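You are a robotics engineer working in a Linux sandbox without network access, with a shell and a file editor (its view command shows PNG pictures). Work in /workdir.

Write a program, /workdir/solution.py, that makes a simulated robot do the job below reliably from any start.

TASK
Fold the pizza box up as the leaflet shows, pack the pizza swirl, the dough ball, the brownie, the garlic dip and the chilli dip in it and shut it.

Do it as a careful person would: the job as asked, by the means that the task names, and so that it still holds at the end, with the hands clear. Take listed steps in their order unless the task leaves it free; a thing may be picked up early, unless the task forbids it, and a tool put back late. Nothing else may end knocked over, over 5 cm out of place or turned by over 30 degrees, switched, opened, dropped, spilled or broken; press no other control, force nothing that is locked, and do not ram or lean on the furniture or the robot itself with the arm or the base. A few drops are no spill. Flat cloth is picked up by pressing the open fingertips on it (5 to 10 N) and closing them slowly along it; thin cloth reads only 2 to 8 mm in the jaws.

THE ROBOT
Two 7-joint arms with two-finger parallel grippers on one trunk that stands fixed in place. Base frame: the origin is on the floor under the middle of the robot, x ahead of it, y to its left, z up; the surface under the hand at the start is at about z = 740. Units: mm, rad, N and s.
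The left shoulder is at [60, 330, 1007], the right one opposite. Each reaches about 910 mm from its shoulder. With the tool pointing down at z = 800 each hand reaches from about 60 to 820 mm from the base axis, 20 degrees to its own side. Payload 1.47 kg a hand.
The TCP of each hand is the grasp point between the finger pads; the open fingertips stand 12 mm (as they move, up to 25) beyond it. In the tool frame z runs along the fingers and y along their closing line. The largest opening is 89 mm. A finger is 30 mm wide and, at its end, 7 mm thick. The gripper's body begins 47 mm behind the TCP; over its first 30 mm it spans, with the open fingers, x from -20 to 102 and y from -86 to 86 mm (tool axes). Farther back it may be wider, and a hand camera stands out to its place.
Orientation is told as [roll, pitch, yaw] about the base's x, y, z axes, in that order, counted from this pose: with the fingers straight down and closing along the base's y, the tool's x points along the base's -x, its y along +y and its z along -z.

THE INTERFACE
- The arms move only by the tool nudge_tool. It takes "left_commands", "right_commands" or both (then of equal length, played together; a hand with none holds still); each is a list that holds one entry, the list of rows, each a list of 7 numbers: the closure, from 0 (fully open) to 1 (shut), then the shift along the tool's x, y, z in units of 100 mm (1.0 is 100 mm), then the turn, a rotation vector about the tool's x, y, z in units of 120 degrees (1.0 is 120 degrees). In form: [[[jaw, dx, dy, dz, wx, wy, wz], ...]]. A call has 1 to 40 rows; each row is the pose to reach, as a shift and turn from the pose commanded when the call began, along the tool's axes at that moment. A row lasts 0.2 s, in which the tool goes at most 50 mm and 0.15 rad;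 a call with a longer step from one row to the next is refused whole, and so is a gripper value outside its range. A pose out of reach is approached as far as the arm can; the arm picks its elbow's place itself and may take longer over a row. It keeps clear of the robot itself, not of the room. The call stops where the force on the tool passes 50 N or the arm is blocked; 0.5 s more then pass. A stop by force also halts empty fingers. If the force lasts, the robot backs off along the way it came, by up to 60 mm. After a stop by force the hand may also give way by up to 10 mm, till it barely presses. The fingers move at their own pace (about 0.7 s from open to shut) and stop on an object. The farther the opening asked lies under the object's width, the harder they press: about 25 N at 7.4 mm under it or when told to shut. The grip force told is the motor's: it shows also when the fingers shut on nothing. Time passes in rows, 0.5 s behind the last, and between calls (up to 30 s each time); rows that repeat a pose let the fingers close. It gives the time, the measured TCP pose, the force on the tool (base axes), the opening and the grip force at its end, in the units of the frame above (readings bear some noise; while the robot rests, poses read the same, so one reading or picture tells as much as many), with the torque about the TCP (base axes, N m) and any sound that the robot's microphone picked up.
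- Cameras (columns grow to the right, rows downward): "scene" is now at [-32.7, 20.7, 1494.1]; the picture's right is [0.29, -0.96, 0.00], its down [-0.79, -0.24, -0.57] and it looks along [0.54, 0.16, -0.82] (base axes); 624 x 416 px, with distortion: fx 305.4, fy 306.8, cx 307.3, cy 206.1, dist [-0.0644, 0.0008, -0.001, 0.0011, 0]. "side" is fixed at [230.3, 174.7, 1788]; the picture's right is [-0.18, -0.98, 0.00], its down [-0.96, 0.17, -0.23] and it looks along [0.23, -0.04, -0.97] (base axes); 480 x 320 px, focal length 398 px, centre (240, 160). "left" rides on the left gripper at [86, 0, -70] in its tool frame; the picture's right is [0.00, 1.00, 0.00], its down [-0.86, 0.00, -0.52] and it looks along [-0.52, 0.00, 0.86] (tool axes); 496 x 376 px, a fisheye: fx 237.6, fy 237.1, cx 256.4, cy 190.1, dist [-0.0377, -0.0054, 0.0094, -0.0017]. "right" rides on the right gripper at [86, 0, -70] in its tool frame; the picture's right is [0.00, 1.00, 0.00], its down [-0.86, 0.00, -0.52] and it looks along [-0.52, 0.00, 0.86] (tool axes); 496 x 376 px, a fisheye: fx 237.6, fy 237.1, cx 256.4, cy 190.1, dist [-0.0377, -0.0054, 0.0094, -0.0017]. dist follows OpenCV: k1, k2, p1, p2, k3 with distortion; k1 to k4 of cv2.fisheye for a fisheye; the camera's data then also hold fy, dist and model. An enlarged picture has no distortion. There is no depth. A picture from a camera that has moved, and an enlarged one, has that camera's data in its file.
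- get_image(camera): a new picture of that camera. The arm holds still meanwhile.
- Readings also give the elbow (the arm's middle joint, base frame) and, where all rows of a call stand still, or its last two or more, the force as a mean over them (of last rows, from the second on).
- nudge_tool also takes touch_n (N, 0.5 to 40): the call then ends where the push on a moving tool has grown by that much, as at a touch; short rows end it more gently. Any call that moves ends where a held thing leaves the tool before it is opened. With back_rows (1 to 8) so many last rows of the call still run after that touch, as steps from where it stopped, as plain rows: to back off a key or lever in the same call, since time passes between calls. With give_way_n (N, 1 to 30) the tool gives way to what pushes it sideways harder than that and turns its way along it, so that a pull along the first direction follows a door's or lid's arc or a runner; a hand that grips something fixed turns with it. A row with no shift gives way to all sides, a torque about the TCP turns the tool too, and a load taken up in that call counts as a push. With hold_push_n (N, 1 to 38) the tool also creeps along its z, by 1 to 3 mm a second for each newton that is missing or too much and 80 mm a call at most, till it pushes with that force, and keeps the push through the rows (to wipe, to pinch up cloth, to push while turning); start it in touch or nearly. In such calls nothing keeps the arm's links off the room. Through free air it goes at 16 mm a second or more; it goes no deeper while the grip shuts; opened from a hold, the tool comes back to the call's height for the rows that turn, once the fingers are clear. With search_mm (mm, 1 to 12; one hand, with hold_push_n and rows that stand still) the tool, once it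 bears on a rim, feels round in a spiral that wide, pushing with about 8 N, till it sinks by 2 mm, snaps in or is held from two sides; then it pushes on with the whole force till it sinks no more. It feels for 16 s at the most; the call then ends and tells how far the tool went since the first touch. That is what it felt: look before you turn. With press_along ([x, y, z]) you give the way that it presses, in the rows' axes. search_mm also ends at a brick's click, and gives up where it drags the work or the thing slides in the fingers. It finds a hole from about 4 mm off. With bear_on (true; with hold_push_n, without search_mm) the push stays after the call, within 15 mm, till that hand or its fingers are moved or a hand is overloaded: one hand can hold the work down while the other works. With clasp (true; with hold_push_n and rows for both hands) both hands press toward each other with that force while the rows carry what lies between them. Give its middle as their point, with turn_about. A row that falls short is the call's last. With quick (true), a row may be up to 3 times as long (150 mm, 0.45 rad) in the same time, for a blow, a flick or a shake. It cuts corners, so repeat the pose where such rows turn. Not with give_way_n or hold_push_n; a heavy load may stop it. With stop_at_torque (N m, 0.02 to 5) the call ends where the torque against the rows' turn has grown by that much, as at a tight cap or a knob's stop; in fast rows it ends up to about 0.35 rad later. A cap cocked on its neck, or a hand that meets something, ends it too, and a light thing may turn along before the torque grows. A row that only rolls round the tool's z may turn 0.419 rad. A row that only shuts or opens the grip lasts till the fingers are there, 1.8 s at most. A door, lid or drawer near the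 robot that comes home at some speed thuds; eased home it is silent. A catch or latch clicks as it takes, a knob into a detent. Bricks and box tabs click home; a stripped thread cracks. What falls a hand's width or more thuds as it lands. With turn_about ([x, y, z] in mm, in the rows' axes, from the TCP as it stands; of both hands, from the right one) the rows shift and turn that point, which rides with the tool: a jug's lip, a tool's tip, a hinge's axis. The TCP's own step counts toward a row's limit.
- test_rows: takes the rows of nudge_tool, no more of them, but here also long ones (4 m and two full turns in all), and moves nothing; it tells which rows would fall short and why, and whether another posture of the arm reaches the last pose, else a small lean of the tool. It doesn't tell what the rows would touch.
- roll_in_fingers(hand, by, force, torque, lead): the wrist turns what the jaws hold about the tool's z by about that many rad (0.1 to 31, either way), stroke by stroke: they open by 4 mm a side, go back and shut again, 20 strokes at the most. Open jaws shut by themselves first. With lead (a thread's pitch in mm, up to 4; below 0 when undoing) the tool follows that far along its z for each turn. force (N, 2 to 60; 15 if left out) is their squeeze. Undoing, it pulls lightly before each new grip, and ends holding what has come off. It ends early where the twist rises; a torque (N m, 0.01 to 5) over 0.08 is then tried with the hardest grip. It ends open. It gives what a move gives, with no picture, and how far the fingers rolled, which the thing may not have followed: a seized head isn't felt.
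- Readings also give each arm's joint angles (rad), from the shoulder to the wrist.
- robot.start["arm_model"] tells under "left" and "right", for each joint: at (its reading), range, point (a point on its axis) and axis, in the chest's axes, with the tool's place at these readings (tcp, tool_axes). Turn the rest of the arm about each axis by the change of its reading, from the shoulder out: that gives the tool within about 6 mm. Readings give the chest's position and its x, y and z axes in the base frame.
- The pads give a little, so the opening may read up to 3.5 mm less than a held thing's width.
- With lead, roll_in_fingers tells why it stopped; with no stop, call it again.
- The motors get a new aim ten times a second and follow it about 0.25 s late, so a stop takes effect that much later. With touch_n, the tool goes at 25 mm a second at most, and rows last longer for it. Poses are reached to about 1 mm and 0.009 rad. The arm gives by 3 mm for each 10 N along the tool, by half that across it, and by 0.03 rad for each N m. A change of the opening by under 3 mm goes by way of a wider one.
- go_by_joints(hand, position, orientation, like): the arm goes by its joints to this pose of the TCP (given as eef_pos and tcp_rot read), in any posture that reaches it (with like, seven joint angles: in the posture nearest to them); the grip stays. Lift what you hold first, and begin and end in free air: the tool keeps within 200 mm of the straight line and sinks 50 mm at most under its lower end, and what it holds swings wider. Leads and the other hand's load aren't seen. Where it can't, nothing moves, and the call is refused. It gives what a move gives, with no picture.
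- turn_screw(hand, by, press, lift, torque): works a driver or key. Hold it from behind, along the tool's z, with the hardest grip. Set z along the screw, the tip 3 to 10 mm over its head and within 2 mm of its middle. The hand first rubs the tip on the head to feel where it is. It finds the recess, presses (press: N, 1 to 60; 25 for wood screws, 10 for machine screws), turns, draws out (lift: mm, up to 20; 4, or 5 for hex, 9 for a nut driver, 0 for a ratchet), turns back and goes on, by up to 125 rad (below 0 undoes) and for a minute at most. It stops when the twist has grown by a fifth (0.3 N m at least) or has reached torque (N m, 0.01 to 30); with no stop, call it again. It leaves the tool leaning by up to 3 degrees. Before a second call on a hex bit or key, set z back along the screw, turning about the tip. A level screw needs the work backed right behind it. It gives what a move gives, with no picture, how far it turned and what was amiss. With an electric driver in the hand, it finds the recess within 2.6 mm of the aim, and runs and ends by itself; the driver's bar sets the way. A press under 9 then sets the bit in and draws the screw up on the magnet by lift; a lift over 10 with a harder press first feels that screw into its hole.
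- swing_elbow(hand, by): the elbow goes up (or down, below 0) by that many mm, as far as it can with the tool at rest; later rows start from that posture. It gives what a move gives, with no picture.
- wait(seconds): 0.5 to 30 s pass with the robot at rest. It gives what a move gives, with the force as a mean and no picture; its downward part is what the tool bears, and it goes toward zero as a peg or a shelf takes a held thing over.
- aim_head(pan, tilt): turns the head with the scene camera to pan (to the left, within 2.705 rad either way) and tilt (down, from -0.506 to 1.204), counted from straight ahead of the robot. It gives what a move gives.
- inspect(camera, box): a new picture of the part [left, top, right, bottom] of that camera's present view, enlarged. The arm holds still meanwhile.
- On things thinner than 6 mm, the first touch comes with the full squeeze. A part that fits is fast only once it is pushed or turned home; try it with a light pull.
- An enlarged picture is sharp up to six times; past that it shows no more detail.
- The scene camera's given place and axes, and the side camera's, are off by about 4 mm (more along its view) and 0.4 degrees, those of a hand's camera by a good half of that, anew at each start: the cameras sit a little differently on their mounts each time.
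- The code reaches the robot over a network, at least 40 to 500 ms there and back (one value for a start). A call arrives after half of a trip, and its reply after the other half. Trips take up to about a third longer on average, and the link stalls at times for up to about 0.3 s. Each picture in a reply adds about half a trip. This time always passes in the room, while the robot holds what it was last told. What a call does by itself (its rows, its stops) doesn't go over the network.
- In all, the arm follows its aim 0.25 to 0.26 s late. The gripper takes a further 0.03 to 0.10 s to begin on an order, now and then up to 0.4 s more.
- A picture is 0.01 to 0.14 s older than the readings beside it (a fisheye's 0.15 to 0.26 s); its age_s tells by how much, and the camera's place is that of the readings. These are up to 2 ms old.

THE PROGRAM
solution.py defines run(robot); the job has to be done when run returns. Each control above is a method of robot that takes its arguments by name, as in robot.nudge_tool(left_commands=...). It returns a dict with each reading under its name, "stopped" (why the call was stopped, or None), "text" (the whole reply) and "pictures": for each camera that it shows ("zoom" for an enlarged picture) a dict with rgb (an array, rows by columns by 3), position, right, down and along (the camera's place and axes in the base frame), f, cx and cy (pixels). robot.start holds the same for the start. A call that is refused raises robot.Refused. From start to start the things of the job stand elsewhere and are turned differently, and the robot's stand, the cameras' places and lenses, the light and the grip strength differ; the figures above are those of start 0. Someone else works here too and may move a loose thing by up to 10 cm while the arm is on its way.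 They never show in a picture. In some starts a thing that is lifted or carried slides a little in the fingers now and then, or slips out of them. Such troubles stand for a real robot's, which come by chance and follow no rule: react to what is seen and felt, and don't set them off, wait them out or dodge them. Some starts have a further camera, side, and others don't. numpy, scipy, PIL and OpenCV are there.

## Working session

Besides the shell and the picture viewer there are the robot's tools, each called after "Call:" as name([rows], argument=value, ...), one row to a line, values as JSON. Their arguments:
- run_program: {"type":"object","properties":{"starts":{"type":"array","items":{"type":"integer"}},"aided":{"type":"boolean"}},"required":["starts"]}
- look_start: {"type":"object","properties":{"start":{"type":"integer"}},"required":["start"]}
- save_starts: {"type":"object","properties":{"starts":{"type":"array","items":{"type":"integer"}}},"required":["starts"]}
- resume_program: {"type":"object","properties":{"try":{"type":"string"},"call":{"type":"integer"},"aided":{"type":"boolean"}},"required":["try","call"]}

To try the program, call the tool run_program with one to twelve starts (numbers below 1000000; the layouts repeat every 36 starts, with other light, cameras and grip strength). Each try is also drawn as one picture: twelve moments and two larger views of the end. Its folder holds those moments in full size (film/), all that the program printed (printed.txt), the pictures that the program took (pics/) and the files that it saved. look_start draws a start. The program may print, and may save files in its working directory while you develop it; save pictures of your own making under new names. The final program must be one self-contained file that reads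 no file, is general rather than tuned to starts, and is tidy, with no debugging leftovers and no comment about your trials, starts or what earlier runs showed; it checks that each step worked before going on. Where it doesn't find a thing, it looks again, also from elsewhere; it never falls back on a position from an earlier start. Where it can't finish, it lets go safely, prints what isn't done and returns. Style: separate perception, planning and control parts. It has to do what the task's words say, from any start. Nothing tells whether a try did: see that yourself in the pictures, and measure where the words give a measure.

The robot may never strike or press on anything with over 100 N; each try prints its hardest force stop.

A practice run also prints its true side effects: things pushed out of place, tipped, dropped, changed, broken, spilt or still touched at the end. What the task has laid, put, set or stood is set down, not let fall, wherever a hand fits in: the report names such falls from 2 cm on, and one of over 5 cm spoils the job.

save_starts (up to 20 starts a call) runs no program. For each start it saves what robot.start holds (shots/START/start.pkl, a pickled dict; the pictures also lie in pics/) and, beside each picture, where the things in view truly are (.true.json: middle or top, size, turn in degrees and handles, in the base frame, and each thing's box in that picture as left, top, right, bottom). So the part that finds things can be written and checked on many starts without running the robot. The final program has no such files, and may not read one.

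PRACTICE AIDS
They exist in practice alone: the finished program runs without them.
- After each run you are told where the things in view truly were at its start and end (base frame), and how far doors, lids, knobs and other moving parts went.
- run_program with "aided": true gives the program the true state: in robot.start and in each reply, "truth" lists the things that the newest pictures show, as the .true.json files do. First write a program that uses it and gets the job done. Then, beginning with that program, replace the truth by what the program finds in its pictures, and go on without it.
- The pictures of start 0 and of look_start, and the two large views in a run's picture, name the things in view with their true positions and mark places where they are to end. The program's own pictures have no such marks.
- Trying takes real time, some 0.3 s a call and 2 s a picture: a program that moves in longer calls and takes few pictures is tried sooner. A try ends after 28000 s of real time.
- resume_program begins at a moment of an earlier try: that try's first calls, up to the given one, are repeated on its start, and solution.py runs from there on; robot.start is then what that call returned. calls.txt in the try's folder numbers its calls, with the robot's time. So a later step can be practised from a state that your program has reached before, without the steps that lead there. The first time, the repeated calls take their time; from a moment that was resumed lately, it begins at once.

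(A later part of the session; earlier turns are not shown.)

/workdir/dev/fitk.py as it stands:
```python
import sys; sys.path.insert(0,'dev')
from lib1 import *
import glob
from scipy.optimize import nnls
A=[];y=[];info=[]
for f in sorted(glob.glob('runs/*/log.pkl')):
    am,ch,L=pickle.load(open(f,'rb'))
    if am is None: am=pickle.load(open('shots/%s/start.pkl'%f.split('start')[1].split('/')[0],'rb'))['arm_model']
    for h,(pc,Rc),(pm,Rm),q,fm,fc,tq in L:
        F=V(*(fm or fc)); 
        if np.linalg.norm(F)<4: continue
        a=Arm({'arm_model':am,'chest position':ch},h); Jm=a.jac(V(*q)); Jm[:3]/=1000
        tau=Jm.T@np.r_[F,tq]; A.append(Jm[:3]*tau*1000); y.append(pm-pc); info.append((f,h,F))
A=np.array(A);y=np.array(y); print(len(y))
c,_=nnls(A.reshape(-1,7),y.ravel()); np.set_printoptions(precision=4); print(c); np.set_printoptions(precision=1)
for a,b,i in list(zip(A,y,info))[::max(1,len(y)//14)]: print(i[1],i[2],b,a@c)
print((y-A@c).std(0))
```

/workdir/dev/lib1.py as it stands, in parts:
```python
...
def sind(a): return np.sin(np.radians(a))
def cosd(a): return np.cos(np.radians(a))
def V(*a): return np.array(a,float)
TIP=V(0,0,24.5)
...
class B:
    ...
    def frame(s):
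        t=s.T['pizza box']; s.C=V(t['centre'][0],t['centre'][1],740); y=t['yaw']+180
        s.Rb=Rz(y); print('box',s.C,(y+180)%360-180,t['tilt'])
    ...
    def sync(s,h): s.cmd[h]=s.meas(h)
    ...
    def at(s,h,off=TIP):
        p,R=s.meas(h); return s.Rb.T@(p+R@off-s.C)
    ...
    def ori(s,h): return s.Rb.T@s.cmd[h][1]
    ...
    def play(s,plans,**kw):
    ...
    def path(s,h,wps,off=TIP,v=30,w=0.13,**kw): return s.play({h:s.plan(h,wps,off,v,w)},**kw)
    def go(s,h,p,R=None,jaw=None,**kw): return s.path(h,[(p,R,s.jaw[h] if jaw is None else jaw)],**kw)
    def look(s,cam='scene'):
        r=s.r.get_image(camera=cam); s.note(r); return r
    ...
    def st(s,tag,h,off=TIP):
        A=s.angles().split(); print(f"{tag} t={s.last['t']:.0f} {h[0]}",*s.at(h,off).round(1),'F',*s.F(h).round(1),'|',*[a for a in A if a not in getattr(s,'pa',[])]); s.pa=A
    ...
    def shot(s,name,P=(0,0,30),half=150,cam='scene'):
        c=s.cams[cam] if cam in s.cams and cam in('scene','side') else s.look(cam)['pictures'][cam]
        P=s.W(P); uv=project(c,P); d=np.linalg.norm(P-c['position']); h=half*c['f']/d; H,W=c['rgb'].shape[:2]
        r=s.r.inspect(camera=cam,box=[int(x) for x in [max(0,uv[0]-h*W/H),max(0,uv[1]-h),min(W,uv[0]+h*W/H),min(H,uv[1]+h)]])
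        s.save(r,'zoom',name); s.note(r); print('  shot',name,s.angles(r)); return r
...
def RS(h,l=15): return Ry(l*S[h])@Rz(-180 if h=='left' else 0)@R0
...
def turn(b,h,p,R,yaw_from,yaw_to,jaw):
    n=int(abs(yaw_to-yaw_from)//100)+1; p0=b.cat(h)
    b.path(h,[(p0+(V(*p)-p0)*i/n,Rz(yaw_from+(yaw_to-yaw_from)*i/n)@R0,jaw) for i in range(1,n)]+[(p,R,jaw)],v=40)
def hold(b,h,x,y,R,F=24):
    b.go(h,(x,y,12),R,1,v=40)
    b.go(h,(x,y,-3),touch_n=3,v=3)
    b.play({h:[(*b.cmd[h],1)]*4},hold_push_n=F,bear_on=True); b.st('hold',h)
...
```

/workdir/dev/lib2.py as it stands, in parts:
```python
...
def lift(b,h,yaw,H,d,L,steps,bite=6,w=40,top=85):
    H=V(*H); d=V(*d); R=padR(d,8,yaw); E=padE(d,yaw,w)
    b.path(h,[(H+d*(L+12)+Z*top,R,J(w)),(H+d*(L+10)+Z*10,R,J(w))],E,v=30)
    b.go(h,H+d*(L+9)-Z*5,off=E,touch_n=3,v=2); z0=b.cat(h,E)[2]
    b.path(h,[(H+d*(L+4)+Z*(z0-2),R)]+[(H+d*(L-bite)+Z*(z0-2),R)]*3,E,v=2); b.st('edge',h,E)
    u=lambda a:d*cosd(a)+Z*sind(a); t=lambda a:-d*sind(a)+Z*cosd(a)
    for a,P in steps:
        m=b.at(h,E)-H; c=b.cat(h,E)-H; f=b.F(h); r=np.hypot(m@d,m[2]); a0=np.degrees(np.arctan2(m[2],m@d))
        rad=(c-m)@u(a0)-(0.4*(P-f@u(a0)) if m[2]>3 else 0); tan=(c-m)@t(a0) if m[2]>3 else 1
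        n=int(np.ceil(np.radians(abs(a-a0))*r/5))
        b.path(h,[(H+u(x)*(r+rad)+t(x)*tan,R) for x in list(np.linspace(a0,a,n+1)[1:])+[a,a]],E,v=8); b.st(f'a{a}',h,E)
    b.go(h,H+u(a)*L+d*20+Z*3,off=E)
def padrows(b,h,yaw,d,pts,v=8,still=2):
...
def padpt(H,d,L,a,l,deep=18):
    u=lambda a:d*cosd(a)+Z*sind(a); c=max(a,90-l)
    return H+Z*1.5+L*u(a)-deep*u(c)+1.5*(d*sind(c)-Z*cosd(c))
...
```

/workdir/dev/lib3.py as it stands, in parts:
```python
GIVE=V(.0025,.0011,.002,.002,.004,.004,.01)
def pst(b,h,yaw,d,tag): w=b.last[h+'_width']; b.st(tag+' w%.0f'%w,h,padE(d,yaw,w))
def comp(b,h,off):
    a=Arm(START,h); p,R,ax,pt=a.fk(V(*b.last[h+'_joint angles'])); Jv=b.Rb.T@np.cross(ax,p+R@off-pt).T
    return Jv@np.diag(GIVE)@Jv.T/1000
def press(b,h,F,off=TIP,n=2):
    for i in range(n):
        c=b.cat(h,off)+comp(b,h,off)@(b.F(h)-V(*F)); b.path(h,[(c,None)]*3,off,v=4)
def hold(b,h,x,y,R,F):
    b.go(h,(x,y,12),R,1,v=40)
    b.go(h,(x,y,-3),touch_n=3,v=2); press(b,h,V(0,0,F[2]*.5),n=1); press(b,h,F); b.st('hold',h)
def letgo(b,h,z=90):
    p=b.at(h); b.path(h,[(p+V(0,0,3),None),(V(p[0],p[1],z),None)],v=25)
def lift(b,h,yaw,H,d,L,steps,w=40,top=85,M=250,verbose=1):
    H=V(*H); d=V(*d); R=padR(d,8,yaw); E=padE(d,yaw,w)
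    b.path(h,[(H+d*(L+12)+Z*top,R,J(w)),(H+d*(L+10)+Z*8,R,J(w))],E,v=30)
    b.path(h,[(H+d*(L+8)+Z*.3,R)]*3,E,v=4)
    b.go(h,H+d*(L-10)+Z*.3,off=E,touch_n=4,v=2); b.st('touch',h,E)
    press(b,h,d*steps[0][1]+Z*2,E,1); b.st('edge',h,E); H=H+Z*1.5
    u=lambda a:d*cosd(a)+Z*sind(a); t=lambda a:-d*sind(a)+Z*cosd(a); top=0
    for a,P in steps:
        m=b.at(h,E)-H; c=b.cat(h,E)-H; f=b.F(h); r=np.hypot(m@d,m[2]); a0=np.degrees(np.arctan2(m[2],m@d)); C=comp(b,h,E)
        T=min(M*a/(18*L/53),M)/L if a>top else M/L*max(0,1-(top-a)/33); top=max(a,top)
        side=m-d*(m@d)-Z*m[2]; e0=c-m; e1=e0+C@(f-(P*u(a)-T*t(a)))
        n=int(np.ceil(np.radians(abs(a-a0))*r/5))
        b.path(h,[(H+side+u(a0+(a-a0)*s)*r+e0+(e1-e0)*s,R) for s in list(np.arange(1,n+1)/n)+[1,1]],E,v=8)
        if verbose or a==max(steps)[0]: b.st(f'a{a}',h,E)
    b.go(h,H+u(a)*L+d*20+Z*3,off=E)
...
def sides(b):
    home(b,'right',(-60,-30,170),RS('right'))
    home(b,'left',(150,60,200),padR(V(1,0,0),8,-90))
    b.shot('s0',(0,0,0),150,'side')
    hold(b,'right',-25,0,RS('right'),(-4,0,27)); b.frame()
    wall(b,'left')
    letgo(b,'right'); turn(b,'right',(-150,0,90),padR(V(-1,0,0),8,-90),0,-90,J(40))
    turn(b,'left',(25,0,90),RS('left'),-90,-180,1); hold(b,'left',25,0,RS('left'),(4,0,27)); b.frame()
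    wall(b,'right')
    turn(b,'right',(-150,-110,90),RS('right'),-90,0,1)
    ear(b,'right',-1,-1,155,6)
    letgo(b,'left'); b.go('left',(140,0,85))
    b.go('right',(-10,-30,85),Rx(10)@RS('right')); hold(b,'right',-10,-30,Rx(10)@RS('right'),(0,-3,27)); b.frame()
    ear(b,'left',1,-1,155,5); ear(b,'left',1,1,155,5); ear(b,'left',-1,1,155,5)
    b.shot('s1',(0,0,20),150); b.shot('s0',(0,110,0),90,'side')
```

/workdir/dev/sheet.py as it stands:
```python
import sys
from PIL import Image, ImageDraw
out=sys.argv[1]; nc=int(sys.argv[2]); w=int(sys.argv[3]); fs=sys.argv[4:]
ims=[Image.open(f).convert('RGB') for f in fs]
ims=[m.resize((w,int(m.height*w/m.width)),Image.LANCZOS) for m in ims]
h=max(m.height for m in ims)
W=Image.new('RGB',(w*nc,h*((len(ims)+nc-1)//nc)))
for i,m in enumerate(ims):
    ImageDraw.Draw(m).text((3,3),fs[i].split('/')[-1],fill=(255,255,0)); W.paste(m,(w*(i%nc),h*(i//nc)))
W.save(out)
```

```bash
cd /workdir; d=$(ls -d runs/* | tail -1); echo $d; cut -c1-150 $d/printed.txt | head -76; python3 dev/fitk.py | sed -n '1,2p;$p'; python3 dev/sheet.py v.png 3 480 $d/{s1,s2,s3}.png $d/s4_*.png
```

```text
runs/030_start2
box [477. 122. 740.] 2.0 0
home right [  53.9   10.3    0.   113.   -15.8   48.4 -118.5] 0.0 [  54.    10.2   -0.1  113.1  -15.8   48.5 -118.5] None
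home left [ 13.2  30.2   0.   75.    2.1  82.6 104.8] 0.0 [ 12.8  30.    0.5  75.2   1.9  82.5 105.2] None
  shot s0  @477,122,741 y2 t0
hold t=12 r -26.3 -2.4 6.2 F -0.2 2.5 22.4 | @476,121,741 y2 t0
box [476. 121. 740.] 2.0 0
touch t=19 l 143.1 -0.9 1.0 F -0.1 -0.2 1.1 | @475,121,741
edge t=20 l 139.8 -1.8 0.6 F 4.8 3.7 7.9 | @473,120,741
a8 t=22 l 132.2 -3.6 2.6 F 0.4 0.2 0.1 | @464,118,741
a16 t=23 l 119.7 -7.5 7.6 F 0.1 -0.0 0.5 |
a26 t=25 l 106.3 -11.1 7.7 F 0.1 -0.2 -0.2 |
a38 t=26 l 91.7 -14.2 5.0 F -0.0 -0.3 -0.1 |
a52 t=27 l 89.3 -15.6 3.3 F 2.8 2.6 7.0 |
a62 t=29 l 89.3 -15.6 3.3 F 2.6 1.7 7.7 |
a48 t=30 l 91.8 -15.5 2.7 F 0.6 -0.1 4.7 |
a34 t=31 l 93.3 -16.0 2.6 F -0.4 0.9 2.5 |
over w40 t=41 l 55.5 -0.3 21.2 F 0.0 -0.2 -0.1 |
over w40 t=42 l 55.4 -0.3 20.5 F -0.1 -0.0 -0.2 |
over w40 t=44 l 55.4 -0.3 20.5 F 0.0 -0.0 0.0 |
over w40 t=46 l 55.4 -0.3 20.5 F -0.0 0.2 0.1 |
over w40 t=48 l 54.9 0.6 21.4 F 0.1 0.0 -0.3 |
over w40 t=50 l 55.7 0.2 20.8 F 0.3 -0.2 -0.2 |
rest w40 t=53 l 127.3 -1.5 89.7 F -0.1 -0.1 0.2 |
  !! off by right 19.4 []
hold t=68 l 22.3 1.1 5.7 F 5.8 -0.4 23.3 | @462,119,741
box [462. 119. 740.] 2.0 0
touch t=72 r -151.1 0.1 0.8 F 1.3 0.3 2.0 | @461,119,741
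edge t=74 r -136.5 -2.8 3.9 F 0.0 0.0 0.8 | @464,119,741
a8 t=75 r -123.2 -5.0 11.2 F -0.2 0.0 -0.0 |
a16 t=76 r -109.6 -7.2 14.7 F 0.3 0.1 0.4 |
a26 t=78 r -98.0 -11.0 15.4 F 0.2 0.1 -0.3 |
a38 t=79 r -91.5 -15.4 12.6 F 0.1 -0.1 -0.4 |
a52 t=81 r -89.5 -20.2 11.7 F 0.0 0.0 -0.1 |
a62 t=82 r -88.9 -24.0 11.6 F 0.0 0.2 0.2 |
a48 t=84 r -94.0 -25.3 10.1 F 0.1 -0.1 0.0 |
a34 t=85 r -96.4 -26.2 6.4 F 0.1 0.4 -0.1 |
over w40 t=95 r -54.9 0.5 20.1 F -0.1 -0.1 0.2 |
over w40 t=96 r -55.5 -1.1 21.1 F 0.1 -0.0 -0.1 |
over w40 t=98 r -56.0 -0.0 21.4 F -0.1 0.2 -0.2 |
over w40 t=100 r -55.2 0.3 21.2 F -0.0 -0.3 -0.1 |
over w40 t=102 r -55.2 0.3 21.2 F -0.1 0.1 -0.0 |
over w40 t=104 r -56.1 0.2 20.2 F 0.1 0.0 0.1 |
rest w40 t=107 r -126.7 0.1 90.0 F 0.1 -0.2 0.2 |
ear t=117 r -59.4 -70.5 13.6 F -0.7 0.6 -0.8 |
  !! off by left 18.2 []
hold t=140 r -12.9 -32.7 6.5 F 2.7 0.8 20.6 | @462,117,741
box [462. 117. 740.] 2.0 0
ear t=147 l 59.6 -70.5 14.4 F 0.1 1.6 0.1 |
ear t=165 l 60.4 69.3 13.8 F 0.0 0.6 -0.2 |
ear t=182 l -58.6 70.7 13.6 F -0.4 -0.8 -1.4 |
  shot s1  @462,117,741 y2 t0
  shot s0  @462,117,741 y2 t0
box [462. 117. 740.] 2.0 0
touch t=196 l 0.8 214.2 0.9 F -0.5 0.0 1.6 | @461,116,741
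edge t=198 l 0.9 210.1 0.9 F -0.6 2.4 5.0 |
a5 t=199 l 1.9 205.6 11.3 F -0.1 0.1 0.1 |
a10 t=201 l 1.0 199.7 20.1 F 0.1 0.2 0.1 | @462,117,741
a15 t=202 l -0.3 193.5 28.5 F -0.3 -0.3 0.2 |
a20 t=203 l -0.8 185.7 35.6 F -0.3 0.1 -0.0 |
a24 t=205 l -2.6 179.9 39.6 F -0.2 -0.1 -0.2 |
a28 t=206 l -3.0 172.7 44.1 F -0.2 -0.0 -0.0 |
a32 t=207 l -5.2 166.4 46.5 F -0.1 0.1 0.3 |
a36 t=208 l -6.5 159.3 51.1 F 0.1 0.2 -0.0 |
a42 t=210 l -7.6 151.9 54.4 F 0.6 0.1 0.0 |
a50 t=211 l -8.3 142.5 59.8 F 0.1 -0.1 -0.3 |
a58 t=212 l -10.4 133.1 63.4 F 0.4 0.1 -0.3 |
a44 t=214 l -11.1 145.6 50.7 F 0.1 -0.0 -0.2 |
a30 t=216 l -10.9 156.3 36.6 F 0.2 -0.0 0.6 |
free w40 t=218 l -0.2 211.6 58.7 F 0.1 0.6 0.0 |
box [462. 117. 740.] 2.0 0
90 w40 t=225 l 0.8 96.4 90.1 F -0.0 -0.2 -0.1 |
  shot s1  @462,117,741 y2 t0
100 w40 t=226 l 1.0 91.1 87.7 F -0.2 0.0 0.1 |
115 w40 t=228 l 0.2 83.4 84.1 F 0.1 0.2 -0.4 |
130 w40 t=229 l 0.9 75.8 80.2 F 0.0 0.2 0.1 |
145 w40 t=230 l 0.8 69.2 73.4 F -0.1 0.1 -0.4 |
28
[0.0009 0.0015 0.0019 0.0014 0.     0.0003 0.    ]
[1.  0.8 0.8]
```

```bash
cd /workdir; python3 - <<'E'
s=open('dev/lib3.py').read()
s=s.replace("GIVE=V(.0025,.0011,.002,.002,.004,.004,.01)","GIVE=V(.0015,.0013,.002,.0018,.003,.003,.01)")
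s=s.replace("""b.go(h,(x,y,-3),touch_n=3,v=2); press(b,h,V(0,0,F[2]*.5),n=1); press(b,h,F); b.st('hold',h)""",
"""b.go(h,(x,y,-3),touch_n=3,v=2); b.st('touch',h)
    F=V(*F); u=-comp(b,h,TIP)@F; u/=np.linalg.norm(u)
    b.play({h:[(*b.cmd[h],1)]*4},hold_push_n=float(min(38,-u@F)),bear_on=True,press_along=[float(x) for x in b.ori(h).T@u]); b.st(f'hold {u*10}',h)""")
s=s.replace("""p=b.at(h); b.path(h,[(p+V(0,0,3),None),(V(p[0],p[1],z),None)],v=25)""","""p=b.at(h); b.sync(h); b.path(h,[(V(p[0],p[1],z),None)],v=25); b.sync(h)""")
s=s.replace("""    b.path(h,[(H+d*(L+8)+Z*.3,R)]*3,E,v=4)
    b.go(h,H+d*(L-10)+Z*.3,off=E,touch_n=4,v=2); b.st('touch',h,E)
    press(b,h,d*steps[0][1]+Z*2,E,1); b.st('edge',h,E); H=H+Z*1.5
""","""    b.path(h,[(H+d*(L+8)+Z*1.7,R)]*3,E,v=4)
    b.go(h,H+d*(L-10)+Z*1.7,off=E,touch_n=4,v=2); b.st('touch',h,E); e=H+d*((b.at(h,E)-H)@d)
    b.path(h,[(e+d*1.5+Z*1.5,R),(e+d*1.5,R),(e,R),(e-comp(b,h,E)@(d*steps[0][1]+Z*1),R)]+[(None,R)]*2,E,v=2); b.st('edge',h,E); H=H+Z*1.5
""")
s=s.replace("side=m-d*(m@d)-Z*m[2]; e0=c-m;","assert a<top or f@u(a0)>2,'lost'; side=m-d*(m@d)-Z*m[2]; e0=c-m;")
open('dev/lib3.py','w').write(s)
E
cat dev/lib1.py dev/lib2.py dev/lib3.py dev/e5.py > solution.py; python3 -c "import ast;ast.parse(open('/workdir/solution.py').read())"
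```

```text
(no output)
```

Call:
run_program(starts=[2], aided=true)

```text
start 2: the program crashed; ended at 19 s after 11 calls; force stops 0; side effects: pizza box is still touched; pizza box left side is still touched; picture: runs/031_start2/film.png
truly, at the start (base frame, mm): pizza box middle [477.0, 122.0, 741.0], turned -178.0 degrees; pizza swirl middle [456.0, 439.0, 761.0], turned 77.0 degrees; pizza box inside top [477.0, 121.0, 743.0], turned -178.0 degrees; dough ball middle [549.0, 418.0, 764.0], turned 117.0 degrees; brownie middle [642.0, 397.0, 760.0], turned 85.0 degrees; garlic dip middle [519.0, 504.0, 762.0], turned -103.0 degrees; chilli dip middle [613.0, 483.0, 762.0], turned -83.0 degrees; pizza box back wall middle [481.0, -1.0, 741.0], turned to -0.0 degrees (shut 90.0, open 0.0); pizza box right back ear middle [363.0, -4.0, 741.0], turned to 0.0 degrees (shut 90.0, open 0.0); pizza box lid middle [484.0, -119.0, 741.0], turned to 0.0 degrees (shut 90.0, open 0.0); pizza box left back ear middle [599.0, 3.0, 741.0], turned to 0.0 degrees (shut 90.0, open 0.0); pizza box right side middle [359.0, 119.0, 741.0], turned to 0.0 degrees (shut 90.0, open 0.0); pizza box right lid wing middle [377.0, -126.0, 741.0], turned to 0.0 degrees (shut 90.0, open 0.0); pizza box left side middle [595.0, 126.0, 741.0], turned to 0.0 degrees (shut 90.0, open 0.0); pizza box left lid wing middle [592.0, -119.0, 741.0], turned to 0.0 degrees (shut 90.0, open 0.0); white serving board middle [558.0, 457.0, 745.0], turned -103.0 degrees
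truly, at the end (base frame, mm): pizza box middle [476.0, 120.0, 741.0], turned -178.0 degrees; pizza swirl middle [456.0, 439.0, 761.0], turned 77.0 degrees; pizza box inside top [476.0, 119.0, 743.0], turned -178.0 degrees; dough ball middle [549.0, 418.0, 764.0], turned 117.0 degrees; brownie middle [642.0, 397.0, 760.0], turned 85.0 degrees; garlic dip middle [519.0, 504.0, 762.0], turned -103.0 degrees; chilli dip middle [613.0, 483.0, 762.0], turned -83.0 degrees; pizza box left side middle [594.0, 124.0, 741.0], turned to 0.0 degrees (shut 90.0, open 0.0); pizza box right side middle [358.0, 117.0, 741.0], turned to 0.0 degrees (shut 90.0, open 0.0); pizza box left back ear middle [598.0, 1.0, 742.0], turned to 0.1 degrees (shut 90.0, open 0.0); pizza box back wall middle [480.0, -3.0, 741.0], turned to 0.0 degrees (shut 90.0, open 0.0); pizza box left front ear middle [590.0, 246.0, 742.0], turned to 0.1 degrees (shut 90.0, open 0.0); pizza box front wall middle [472.0, 244.0, 741.0], turned to 0.0 degrees (shut 90.0, open 0.0); pizza box right back ear middle [362.0, -6.0, 741.0], turned to 0.0 degrees (shut 90.0, open 0.0); pizza box right front ear middle [354.0, 239.0, 742.0], turned to 0.0 degrees (shut 90.0, open 0.0); pizza box wall top middle [471.0, 273.0, 742.0], turned to -0.0 degrees (shut 90.0, open 0.0)
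truly, parts that move: pizza box back wall turns from 90 (shut) to 0 (open) degrees: -0 at the start, -0 to -0 on the way, 0 at the end; pizza box right back ear turns from 90 (shut) to 0 (open) degrees: 0 at the start, 0 to 0 on the way, 0 at the end; pizza box lid turns from 90 (shut) to 0 (open) degrees: 0 at the start, 0 to 0 on the way, 0 at the end; pizza box left back ear turns from 90 (shut) to 0 (open) degrees: 0 at the start, 0 to 0.1 on the way, 0.1 at the end; pizza box right side turns from 90 (shut) to 0 (open) degrees: 0 at the start, 0 to 0 on the way, 0 at the end; pizza box right lid wing turns from 90 (shut) to 0 (open) degrees: 0 at the start, 0 to 0 on the way, 0 at the end; pizza box left side turns from 90 (shut) to 0 (open) degrees: 0 at the start, -0.1 to 0 on the way, 0 at the end; pizza box left lid wing turns from 90 (shut) to 0 (open) degrees: 0 at the start, 0 to 0 on the way, 0 at the end
box [477. 122. 740.] 2.0 0
home right [  53.9   10.3    0.   113.   -15.8   48.4 -118.5] 0.0 [  53.3   10.3    0.7  113.1  -16.    48.4 -118.2] None
home left [ 13.2  30.2   0.   75.    2.1  82.6 104.8] 0.0 [ 13.   30.3   0.4  74.9   2.   82.6 105. ] None
  shot s0  @477,122,741 y2 t0
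touch t=7 r -23.6 -0.2 6.9 F 0.4 0.3 0.1 | @477,122,741 y2 t0
hold [-2.7 -5.7 -7.8] t=8 r -25.0 -2.7 6.5 F 1.5 3.5 10.4 | @477,121,741
box [477. 121. 740.] 2.0 0
touch t=14 l 135.9 -0.2 3.6 F 0.8 0.6 3.1 | @476,121,741
edge t=17 l 134.4 -0.8 3.0 F 6.2 1.8 10.5 | @476,120,741
a8 t=19 l 127.8 -4.2 3.9 F 0.0 0.6 1.2 |
Traceback (most recent call last):
  File "solution.py", line 273, in run
    b=B(robot); b.frame(); sides(b); b.frame(); front(b); b.frame(); fold2(b); roll(b)
                           ~~~~~^^^
  File "solution.py", line 237, in sides
    wall(b,'left')
    ~~~~^^^^^^^^^^
  File "solution.py", line 231, in wall
    d=V(S[h],0,0); lift(b,h,-90,d*91.5,d,52.9,LIFT); overfold(b,h,-90,d*91.5,d,53,154)
                   ~~~~^^^^^^^^^^^^^^^^^^^^^^^^^^^^
  File "solution.py", line 214, in lift
    assert a<top or f@u(a0)>2,'lost'; side=m-d*(m@d)-Z*m[2]; e0=c-m; e1=e0+C@(f-(P*u(a)-T*t(a)))
           ^^^^^^^^^^^^^^^^^^
AssertionError: lost
```

```bash
cd /workdir; d=$(ls -d runs/* | tail -1); echo $d; cut -c1-150 $d/printed.txt | head -60; python3 dev/fitk.py | sed -n '1,2p;$p'; python3 dev/sheet.py v.png 3 480 $d/{s1,s2,s3}.png $d/s4_*.png
```

```text
runs/031_start2
box [477. 122. 740.] 2.0 0
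home right [  53.9   10.3    0.   113.   -15.8   48.4 -118.5] 0.0 [  53.3   10.3    0.7  113.1  -16.    48.4 -118.2] None
home left [ 13.2  30.2   0.   75.    2.1  82.6 104.8] 0.0 [ 13.   30.3   0.4  74.9   2.   82.6 105. ] None
  shot s0  @477,122,741 y2 t0
touch t=7 r -23.6 -0.2 6.9 F 0.4 0.3 0.1 | @477,122,741 y2 t0
hold [-2.7 -5.7 -7.8] t=8 r -25.0 -2.7 6.5 F 1.5 3.5 10.4 | @477,121,741
box [477. 121. 740.] 2.0 0
touch t=14 l 135.9 -0.2 3.6 F 0.8 0.6 3.1 | @476,121,741
edge t=17 l 134.4 -0.8 3.0 F 6.2 1.8 10.5 | @476,120,741
a8 t=19 l 127.8 -4.2 3.9 F 0.0 0.6 1.2 |
Traceback (most recent call last):
  File "solution.py", line 273, in run
    b=B(robot); b.frame(); sides(b); b.frame(); front(b); b.frame(); fold2(b); roll(b)
                           ~~~~~^^^
  File "solution.py", line 237, in sides
    wall(b,'left')
    ~~~~^^^^^^^^^^
  File "solution.py", line 231, in wall
    d=V(S[h],0,0); lift(b,h,-90,d*91.5,d,52.9,LIFT); overfold(b,h,-90,d*91.5,d,53,154)
                   ~~~~^^^^^^^^^^^^^^^^^^^^^^^^^^^^
  File "solution.py", line 214, in lift
    assert a<top or f@u(a0)>2,'lost'; side=m-d*(m@d)-Z*m[2]; e0=c-m; e1=e0+C@(f-(P*u(a)-T*t(a)))
           ^^^^^^^^^^^^^^^^^^
AssertionError: lost
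29
[0.0009 0.0015 0.0019 0.0014 0.     0.0002 0.    ]
[1.  0.8 0.8]Traceback (most recent call last):
  File "/workdir/dev/sheet.py", line 4, in <module>
    ims=[Image.open(f).convert('RGB') for f in fs]
         ~~~~~~~~~~^^^
    fp = builtins.open(filename, "rb")
FileNotFoundError: [Errno 2] No such file or directory: 'runs/031_start2/s1.png'
```

```bash
cd /workdir; python3 - <<'E'
s=open('dev/lib3.py').read()
s=s.replace("b.play({h:[(*b.cmd[h],1)]*4},hold_push_n","b.play({h:[(*b.cmd[h],1)]*14},hold_push_n")
s=s.replace("GIVE=V(.0015,.0013,.002,.0018,.003,.003,.01)","GIVE=V(.0011,.0014,.0019,.0015,.001,.001,.01)")
i=s.index("    b.path(h,[(H+d*(L+8)+Z*1.7"); j=s.index("    u=lambda a:d*cosd(a)+Z*sind(a); t=")
s=s[:i]+"""    C=comp(b,h,E); b.path(h,[(H+d*(L+8)+Z*.3,R),(H+d*(L+2)+Z*0,R),(H+d*(L-2)+Z*.3-C@(4*d+2*Z),R)]+[(None,R)]*2,E,v=2); b.st('touch',h,E)
    press(b,h,d*steps[0][1]+Z*2,E,1); b.st('edge',h,E); H=H+Z*1.5
"""+s[j:]
open('dev/lib3.py','w').write(s)
E
cat dev/lib1.py dev/lib2.py dev/lib3.py dev/e5.py > solution.py; python3 -c "import ast;ast.parse(open('/workdir/solution.py').read())"
```

```text
(no output)
```

Call:
run_program(starts=[2], aided=true)

```text
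start 2: the program crashed; ended at 208 s after 91 calls; force stops 0; side effects: pizza box is still touched; picture: runs/032_start2/film.png
truly, at the start (base frame, mm): pizza box middle [477.0, 122.0, 741.0], turned -178.0 degrees; pizza swirl middle [456.0, 439.0, 761.0], turned 77.0 degrees; pizza box inside top [477.0, 121.0, 743.0], turned -178.0 degrees; dough ball middle [549.0, 418.0, 764.0], turned 117.0 degrees; brownie middle [642.0, 397.0, 760.0], turned 85.0 degrees; garlic dip middle [519.0, 504.0, 762.0], turned -103.0 degrees; chilli dip middle [613.0, 483.0, 762.0], turned -83.0 degrees; pizza box back wall middle [481.0, -1.0, 741.0], turned to -0.0 degrees (shut 90.0, open 0.0); pizza box right back ear middle [363.0, -4.0, 741.0], turned to 0.0 degrees (shut 90.0, open 0.0); pizza box lid middle [484.0, -119.0, 741.0], turned to 0.0 degrees (shut 90.0, open 0.0); pizza box left back ear middle [599.0, 3.0, 741.0], turned to 0.0 degrees (shut 90.0, open 0.0); pizza box right side middle [359.0, 119.0, 741.0], turned to 0.0 degrees (shut 90.0, open 0.0); pizza box right lid wing middle [377.0, -126.0, 741.0], turned to 0.0 degrees (shut 90.0, open 0.0); pizza box left side middle [595.0, 126.0, 741.0], turned to 0.0 degrees (shut 90.0, open 0.0); pizza box left lid wing middle [592.0, -119.0, 741.0], turned to 0.0 degrees (shut 90.0, open 0.0); white serving board middle [558.0, 457.0, 745.0], turned -103.0 degrees
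truly, at the end (base frame, mm): pizza box middle [461.0, 115.0, 741.0], turned -178.0 degrees; pizza swirl middle [456.0, 439.0, 761.0], turned 77.0 degrees; pizza box inside top [461.0, 113.0, 743.0], turned -178.0 degrees; dough ball middle [549.0, 418.0, 764.0], turned 117.0 degrees; brownie middle [642.0, 397.0, 760.0], turned 85.0 degrees; garlic dip middle [519.0, 504.0, 762.0], turned -103.0 degrees; chilli dip middle [613.0, 483.0, 762.0], turned -83.0 degrees; pizza box right back ear middle [399.0, 18.0, 771.0], turned to 86.5 degrees (shut 90.0, open 0.0); pizza box back wall middle [465.0, -8.0, 741.0], turned to 0.1 degrees (shut 90.0, open 0.0); pizza box right side middle [366.0, 111.0, 768.0], turned to 82.7 degrees (shut 90.0, open 0.0); pizza box wall top middle [455.0, 268.0, 746.0], turned to -1.6 degrees (shut 90.0, open 0.0); pizza box left back ear middle [528.0, 25.0, 770.0], turned to 90.3 degrees (shut 90.0, open 0.0); pizza box inner wall middle [453.0, 297.0, 746.0], turned to -1.2 degrees (shut 90.0, open 0.0); pizza box front wall middle [456.0, 238.0, 743.0], turned to 4.2 degrees (shut 90.0, open 0.0); pizza box left side middle [554.0, 119.0, 768.0], turned to 85.7 degrees (shut 90.0, open 0.0); pizza box right front ear middle [391.0, 208.0, 771.0], turned to 84.8 degrees (shut 90.0, open 0.0)
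truly, parts that move: pizza box back wall turns from 90 (shut) to 0 (open) degrees: -0 at the start, -0 to 0.1 on the way, 0.1 at the end; pizza box right back ear turns from 90 (shut) to 0 (open) degrees: 0 at the start, -25.9 to 148.2 on the way, 86.5 at the end; pizza box lid turns from 90 (shut) to 0 (open) degrees: 0 at the start, -0.1 to 0 on the way, -0.1 at the end; pizza box left back ear turns from 90 (shut) to 0 (open) degrees: 0 at the start, -56.8 to 154.7 on the way, 90.3 at the end; pizza box right side turns from 90 (shut) to 0 (open) degrees: 0 at the start, 0 to 145.7 on the way, 82.7 at the end; pizza box right lid wing turns from 90 (shut) to 0 (open) degrees: 0 at the start, 0 to 0 on the way, 0 at the end; pizza box left side turns from 90 (shut) to 0 (open) degrees: 0 at the start, 0 to 154.5 on the way, 85.7 at the end; pizza box left lid wing turns from 90 (shut) to 0 (open) degrees: 0 at the start, 0 to 0 on the way, 0 at the end
Rbe=-17
over w41 t=97 r -57.5 0.1 28.5 F -10.9 -6.0 12.6 |
over w41 t=99 r -57.5 0.6 25.8 F -14.1 -8.3 17.0 | Rbe=-24 Rfe=-25 Rs=145
over w41 t=101 r -57.5 0.7 25.6 F -13.4 -7.6 16.1 | Rbe=-26 Rfe=-26 Rs=146 @470,117,741
rest w40 t=105 r -125.5 -1.5 91.7 F 0.1 -0.3 -0.1 | Rbe=-10 Rfe=-10 Rs=86
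ear t=115 r -58.7 -70.8 15.6 F 0.5 0.1 1.4 | Rbe=148 Rs=84
  !! off by left 18.6 []
touch t=132 r -8.8 -29.9 6.9 F -0.7 -0.6 0.7 | Rbe=87 Rs=83 @464,118,741
hold [-4.9 -3.3 -8. ] t=136 r -10.9 -31.4 6.5 F 5.6 2.7 16.7 | @462,117,741
box [462. 117. 740.] 2.0 0
ear t=143 l 58.9 -69.1 14.6 F 0.2 -0.7 2.4 | Lbe=155 Ls=87 Rbe=86 @462,116,741
ear t=161 l 59.1 70.9 14.9 F 0.3 0.5 2.5 | Lbe=90 Lfe=154 Ls=86 @461,116,741
ear t=178 l -58.9 71.0 14.8 F 0.4 0.5 0.0 | Lfe=90 Rfe=145 Rs=84
  shot s1 Lbe=90 Ls=86 Rbe=86 Rfe=85 Rs=83 @461,116,741 y2 t0
  shot s0 Lbe=90 Ls=86 Rbe=86 Rfe=85 Rs=83 @461,116,741 y2 t0
box [461. 116. 740.] 2.0 0
touch t=193 l -0.2 206.1 0.9 F 0.6 6.6 1.9 | Rfe=85 Rs=83
edge t=194 l -0.2 206.2 1.0 F -0.6 5.2 2.6 |
a5 t=196 l -0.3 205.4 10.3 F 0.0 6.2 0.2 | f1=3 f2=2 f3=2
a10 t=198 l -0.4 204.1 19.8 F 0.5 4.4 0.3 | f1=6 f2=4 f3=4 @461,115,741
a15 t=199 l -0.4 200.8 30.8 F 0.5 4.1 0.1 | f1=9 f2=7 f3=6
a20 t=200 l -0.5 197.7 38.8 F -0.1 4.7 0.7 | f1=12 f2=9 f3=8
a24 t=202 l -0.3 194.3 44.8 F 0.4 5.0 0.7 | f1=13 f2=11 f3=10
a28 t=203 l -0.5 190.3 51.5 F 0.9 5.0 1.0 | f1=16 f2=13 f3=12
a32 t=205 l -0.4 185.8 58.4 F 0.2 5.1 1.2 | f1=20
a36 t=206 l -0.8 181.7 64.0 F 0.3 5.2 1.4 | f1=22 f2=14
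a42 t=208 l -0.5 172.7 71.8 F -0.2 0.1 -0.3 | f1=4 f2=-2 f3=-1
Traceback (most recent call last):
  File "solution.py", line 272, in run
    b=B(robot); b.frame(); sides(b); b.frame(); front(b); b.frame(); fold2(b); roll(b)
                                                ~~~~~^^^
  File "solution.py", line 248, in front
    lift(b,h,yaw,H,d,110.2,[(5,6),(10,6),(15,6),(20,6),(24,6),(28,6),(32,6),(36,6),(42,5),(50,5),(58,5),(44,3),(30,1)]); pst(b,h,yaw,d,'free')
    ~~~~^^^^^^^^^^^^^^^^^^^^^^^^^^^^^^^^^^^^^^^^^^^^^^^^^^^^^^^^^^^^^^^^^^^^^^^^^^^^^^^^^^^^^^^^^^^^^^^^^^^^^^^^^^^^^^^
  File "solution.py", line 213, in lift
    assert a<top or f@u(a0)>2,'lost'; side=m-d*(m@d)-Z*m[2]; e0=c-m; e1=e0+C@(f-(P*u(a)-T*t(a)))
           ^^^^^^^^^^^^^^^^^^
AssertionError: lost
```

```bash
cd /workdir; d=$(ls -d runs/* | tail -1); echo $d; cut -c1-150 $d/printed.txt | head -n -38; python3 dev/fitk.py | sed -n '1,2p;$p'; python3 dev/sheet.py v.png 3 480 $d/{s1,s2,s3}.png $d/s4_*.png 2>/dev/null
```

```text
runs/032_start2
box [477. 122. 740.] 2.0 0
home right [  53.9   10.3    0.   113.   -15.8   48.4 -118.5] 0.0 [  54.    10.2   -0.1  113.1  -15.8   48.5 -118.5] None
home left [ 13.2  30.2   0.   75.    2.1  82.6 104.8] 0.0 [ 12.8  30.4   0.6  74.7   2.   82.6 104.9] None
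  shot s0  @477,122,741 y2 t0
touch t=7 r -25.0 0.4 6.6 F 0.2 0.1 0.1 | @477,122,741 y2 t0
hold [-2.6 -5.2 -8.1] t=11 r -25.8 -1.9 6.4 F 1.5 4.2 17.7 | @477,121,741
box [477. 121. 740.] 2.0 0
touch t=16 l 142.8 0.2 0.9 F 5.7 0.3 2.5 |
edge t=18 l 142.3 0.1 0.9 F 8.9 0.5 4.7 | @476,120,741
a8 t=19 l 140.1 -0.1 6.4 F 8.6 0.8 -1.0 | Ls=6 @475,120,741
a16 t=20 l 138.2 -0.5 13.7 F 10.0 0.3 -1.6 | Ls=14 @474,120,741
a26 t=22 l 134.3 -0.1 22.6 F 11.6 -0.3 -0.1 | Ls=24
a38 t=23 l 129.4 -0.3 30.5 F 12.0 -0.2 2.7 | Ls=34
a52 t=24 l 120.8 -0.3 40.4 F 9.3 -1.0 4.1 | Ls=49
a62 t=26 l 115.3 -0.2 44.9 F 7.7 0.5 3.8 | Ls=57
a48 t=28 l 123.3 -0.2 38.7 F 4.4 -0.3 1.1 | Ls=46
a34 t=29 l 132.3 -0.6 29.2 F 1.6 0.2 0.2 | Ls=31
over w41 t=39 l 59.0 0.6 24.6 F 6.5 2.3 8.4 | Lbe=-16 Lfe=-16 Ls=142
over w42 t=40 l 58.3 0.6 22.3 F 8.3 2.5 9.8 | Lbe=-24 Lfe=-24 Ls=145
over w42 t=42 l 56.5 0.6 22.3 F 8.3 2.4 11.2 | Lbe=-28 Lfe=-29 Ls=147
over w42 t=44 l 56.3 0.8 21.2 F 8.6 3.3 11.2 | Lbe=-34 Lfe=-34 Ls=149
over w41 t=46 l 53.8 0.7 20.1 F 7.4 3.7 10.6 | Lbe=-48 Lfe=-48 Ls=152 @474,119,741
over w41 t=47 l 53.5 0.6 18.4 F 5.6 4.0 9.2 | Lbe=-57 Lfe=-57 Ls=154
rest w40 t=51 l 126.4 0.4 90.7 F -0.4 -0.4 0.4 | Lbe=-26 Lfe=-26 Ls=90
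  !! off by right 20.8 []
touch t=62 l 24.9 0.5 6.7 F -0.3 0.4 0.6 | @472,115,741
hold [-6.4  2.2 -7.3] t=65 l 22.4 1.3 5.7 F 6.7 -1.7 18.5 | @470,116,741
box [470. 116. 740.] 2.0 0
touch t=70 r -143.2 -1.3 0.8 F -5.6 1.3 1.2 |
edge t=71 r -143.0 -1.1 0.9 F -9.4 1.2 0.7 |
a8 t=72 r -142.1 -1.0 8.0 F -11.2 0.1 -0.8 | Rs=8
a16 t=74 r -140.1 -1.0 16.5 F -10.9 0.4 -2.1 | Rs=17
a26 t=75 r -137.0 -0.8 23.7 F -11.0 0.4 -0.5 | Rs=26
a38 t=76 r -131.5 -1.2 32.8 F -10.7 0.3 1.8 | Rs=38
a52 t=78 r -122.7 -1.1 41.8 F -8.5 0.2 3.3 | Rs=51
a62 t=79 r -115.6 -1.1 46.6 F -7.8 -1.4 5.8 | Rs=60
a48 t=81 r -125.1 -1.2 40.2 F -5.2 -0.8 2.4 | Rs=48
a34 t=83 r -134.5 -1.3 29.9 F -2.9 -1.2 1.1 | Rs=33
over w41 t=92 r -57.9 -0.3 28.6 F -11.3 -6.7 13.6 | Rbe=-16 Rfe=-16 Rs=142
over w41 t=94 r -57.8 -0.1 28.5 F -11.4 -6.6 13.2 | Rfe=-17
over w41 t=96 r -57.6 -0.0 28.5 F -11.0 -6.1 12.9 | Rbe=-17
over w41 t=97 r -57.5 0.1 28.5 F -10.9 -6.0 12.6 |
over w41 t=99 r -57.5 0.6 25.8 F -14.1 -8.3 17.0 | Rbe=-24 Rfe=-25 Rs=145
over w41 t=101 r -57.5 0.7 25.6 F -13.4 -7.6 16.1 | Rbe=-26 Rfe=-26 Rs=146 @470,117,741
71
[0.0001 0.0021 0.002  0.0002 0.0058 0.0037 0.    ]
[1.  1.1 1.3]
```

```bash
cd /workdir; grep -n "inspect" runs/032_start2/calls.txt | head -5
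python3 - <<'E'
s=open('dev/lib3.py').read()
s=s.replace("hold(b,'right',-25,0,RS('right'),","hold(b,'right',-48,0,RS('right',18),").replace("turn(b,'left',(25,0,90),RS('left'),-90,-180,1); hold(b,'left',25,0,RS('left'),","turn(b,'left',(45,0,90),RS('left',18),-90,-180,1); hold(b,'left',45,0,RS('left',18),")
s=s.replace("b=B(robot)","b=B(robot)")
open('dev/lib3.py','w').write(s)
E
cat > dev/e5.py <<'E'
def chain(f1,f2,f3,s,off=1.5):
    u=lambda a:V(0,cosd(a),sind(a)); A=f1+f2+f3
    return V(0,96.5,1.5)+53*u(f1)+6.8*u(f1+f2)+s*u(A)+off*u(A-90)
def front(b):
    h='left'; yaw=-180; d=V(0,1,0); H=V(0,151,0)
    st=lambda tag:pst(b,h,yaw,d,tag)
    rows=lambda pts,**kw:padrows(b,h,yaw,d,pts,**kw)
    lift(b,h,yaw,H,d,55.7,[(8,11),(16,12),(26,12),(38,11),(48,10),(57,8),(44,4),(30,1)],verbose=0); st('free')
    rows([((0,225,12),40,45),((0,205,7),40,45),((0,190,7),40,45)]); st('under')
    for f in (15,40,65,90): rows([(chain(x,12,22,28),40,45-x/4) for x in (f-15,f-7,f)]); st(f'f1 {f}')
    b.shot('s1',(0,100,40),110)
    for f in (25,40,55,70,85,100):
        rows([(chain(90,f,30,28+min(3,f/15)),40,22)]); st(f'f2 {f}')
        if np.linalg.norm(b.F(h))>20: break
    b.shot('s2',(0,100,40),110); b.last=b.r.wait(seconds=6); st('held')
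    rows([(chain(90,x,25,33),40,22) for x in range(f,19,-15)]+[((0,110,125),40,20),((0,190,110),89,25),((0,190,30),89,25)],v=12); st('rest')
def roll(b):
    h='left'; yaw=-180; d=V(0,1,0); H=V(0,96.5,0)
    st=lambda tag:pst(b,h,yaw,d,tag)
    rows=lambda pts,**kw:padrows(b,h,yaw,d,pts,**kw)
    rows([(padpt(H,d,53,a,l,14),89,l) for a,l in [(50,32),(60,36)]]); st('60')
    rows([(padpt(H,d,53,a,l,12),89,l) for a,l in [(70,40),(80,45),(90,45)]]); st('90'); b.shot('s3',(0,100,30),110)
    for z,w,l in [(42,55,45),(42,50,30),(40,46,15),(36,40,5),(30,32,0),(22,24,0),(22,16,0),(22,9,0),(22,0,0)]:
        rows([((0,97.5 if w>10 else 93+w/2,z),w,l)],v=5); st('nut')
        if b.F(h)[2]>30: return
        if w in(46,24,0): b.shot(f's4_{w}',(0,100,30),110)
    rows([((0,108,22),30,0)]); rows([((0,108,90),30,0)],v=20); st('end'); b.shot('s5',(0,100,30),110)
def run(robot):
    global START; START=robot.start
    b=B(robot); b.look(); b.frame(); front(b); roll(b)
E
cat dev/lib1.py dev/lib2.py dev/lib3.py dev/e5.py > solution.py
```

```text
3:3 4.0 s inspect
78:78 187.9 s inspect
79:79 188.1 s inspect
```

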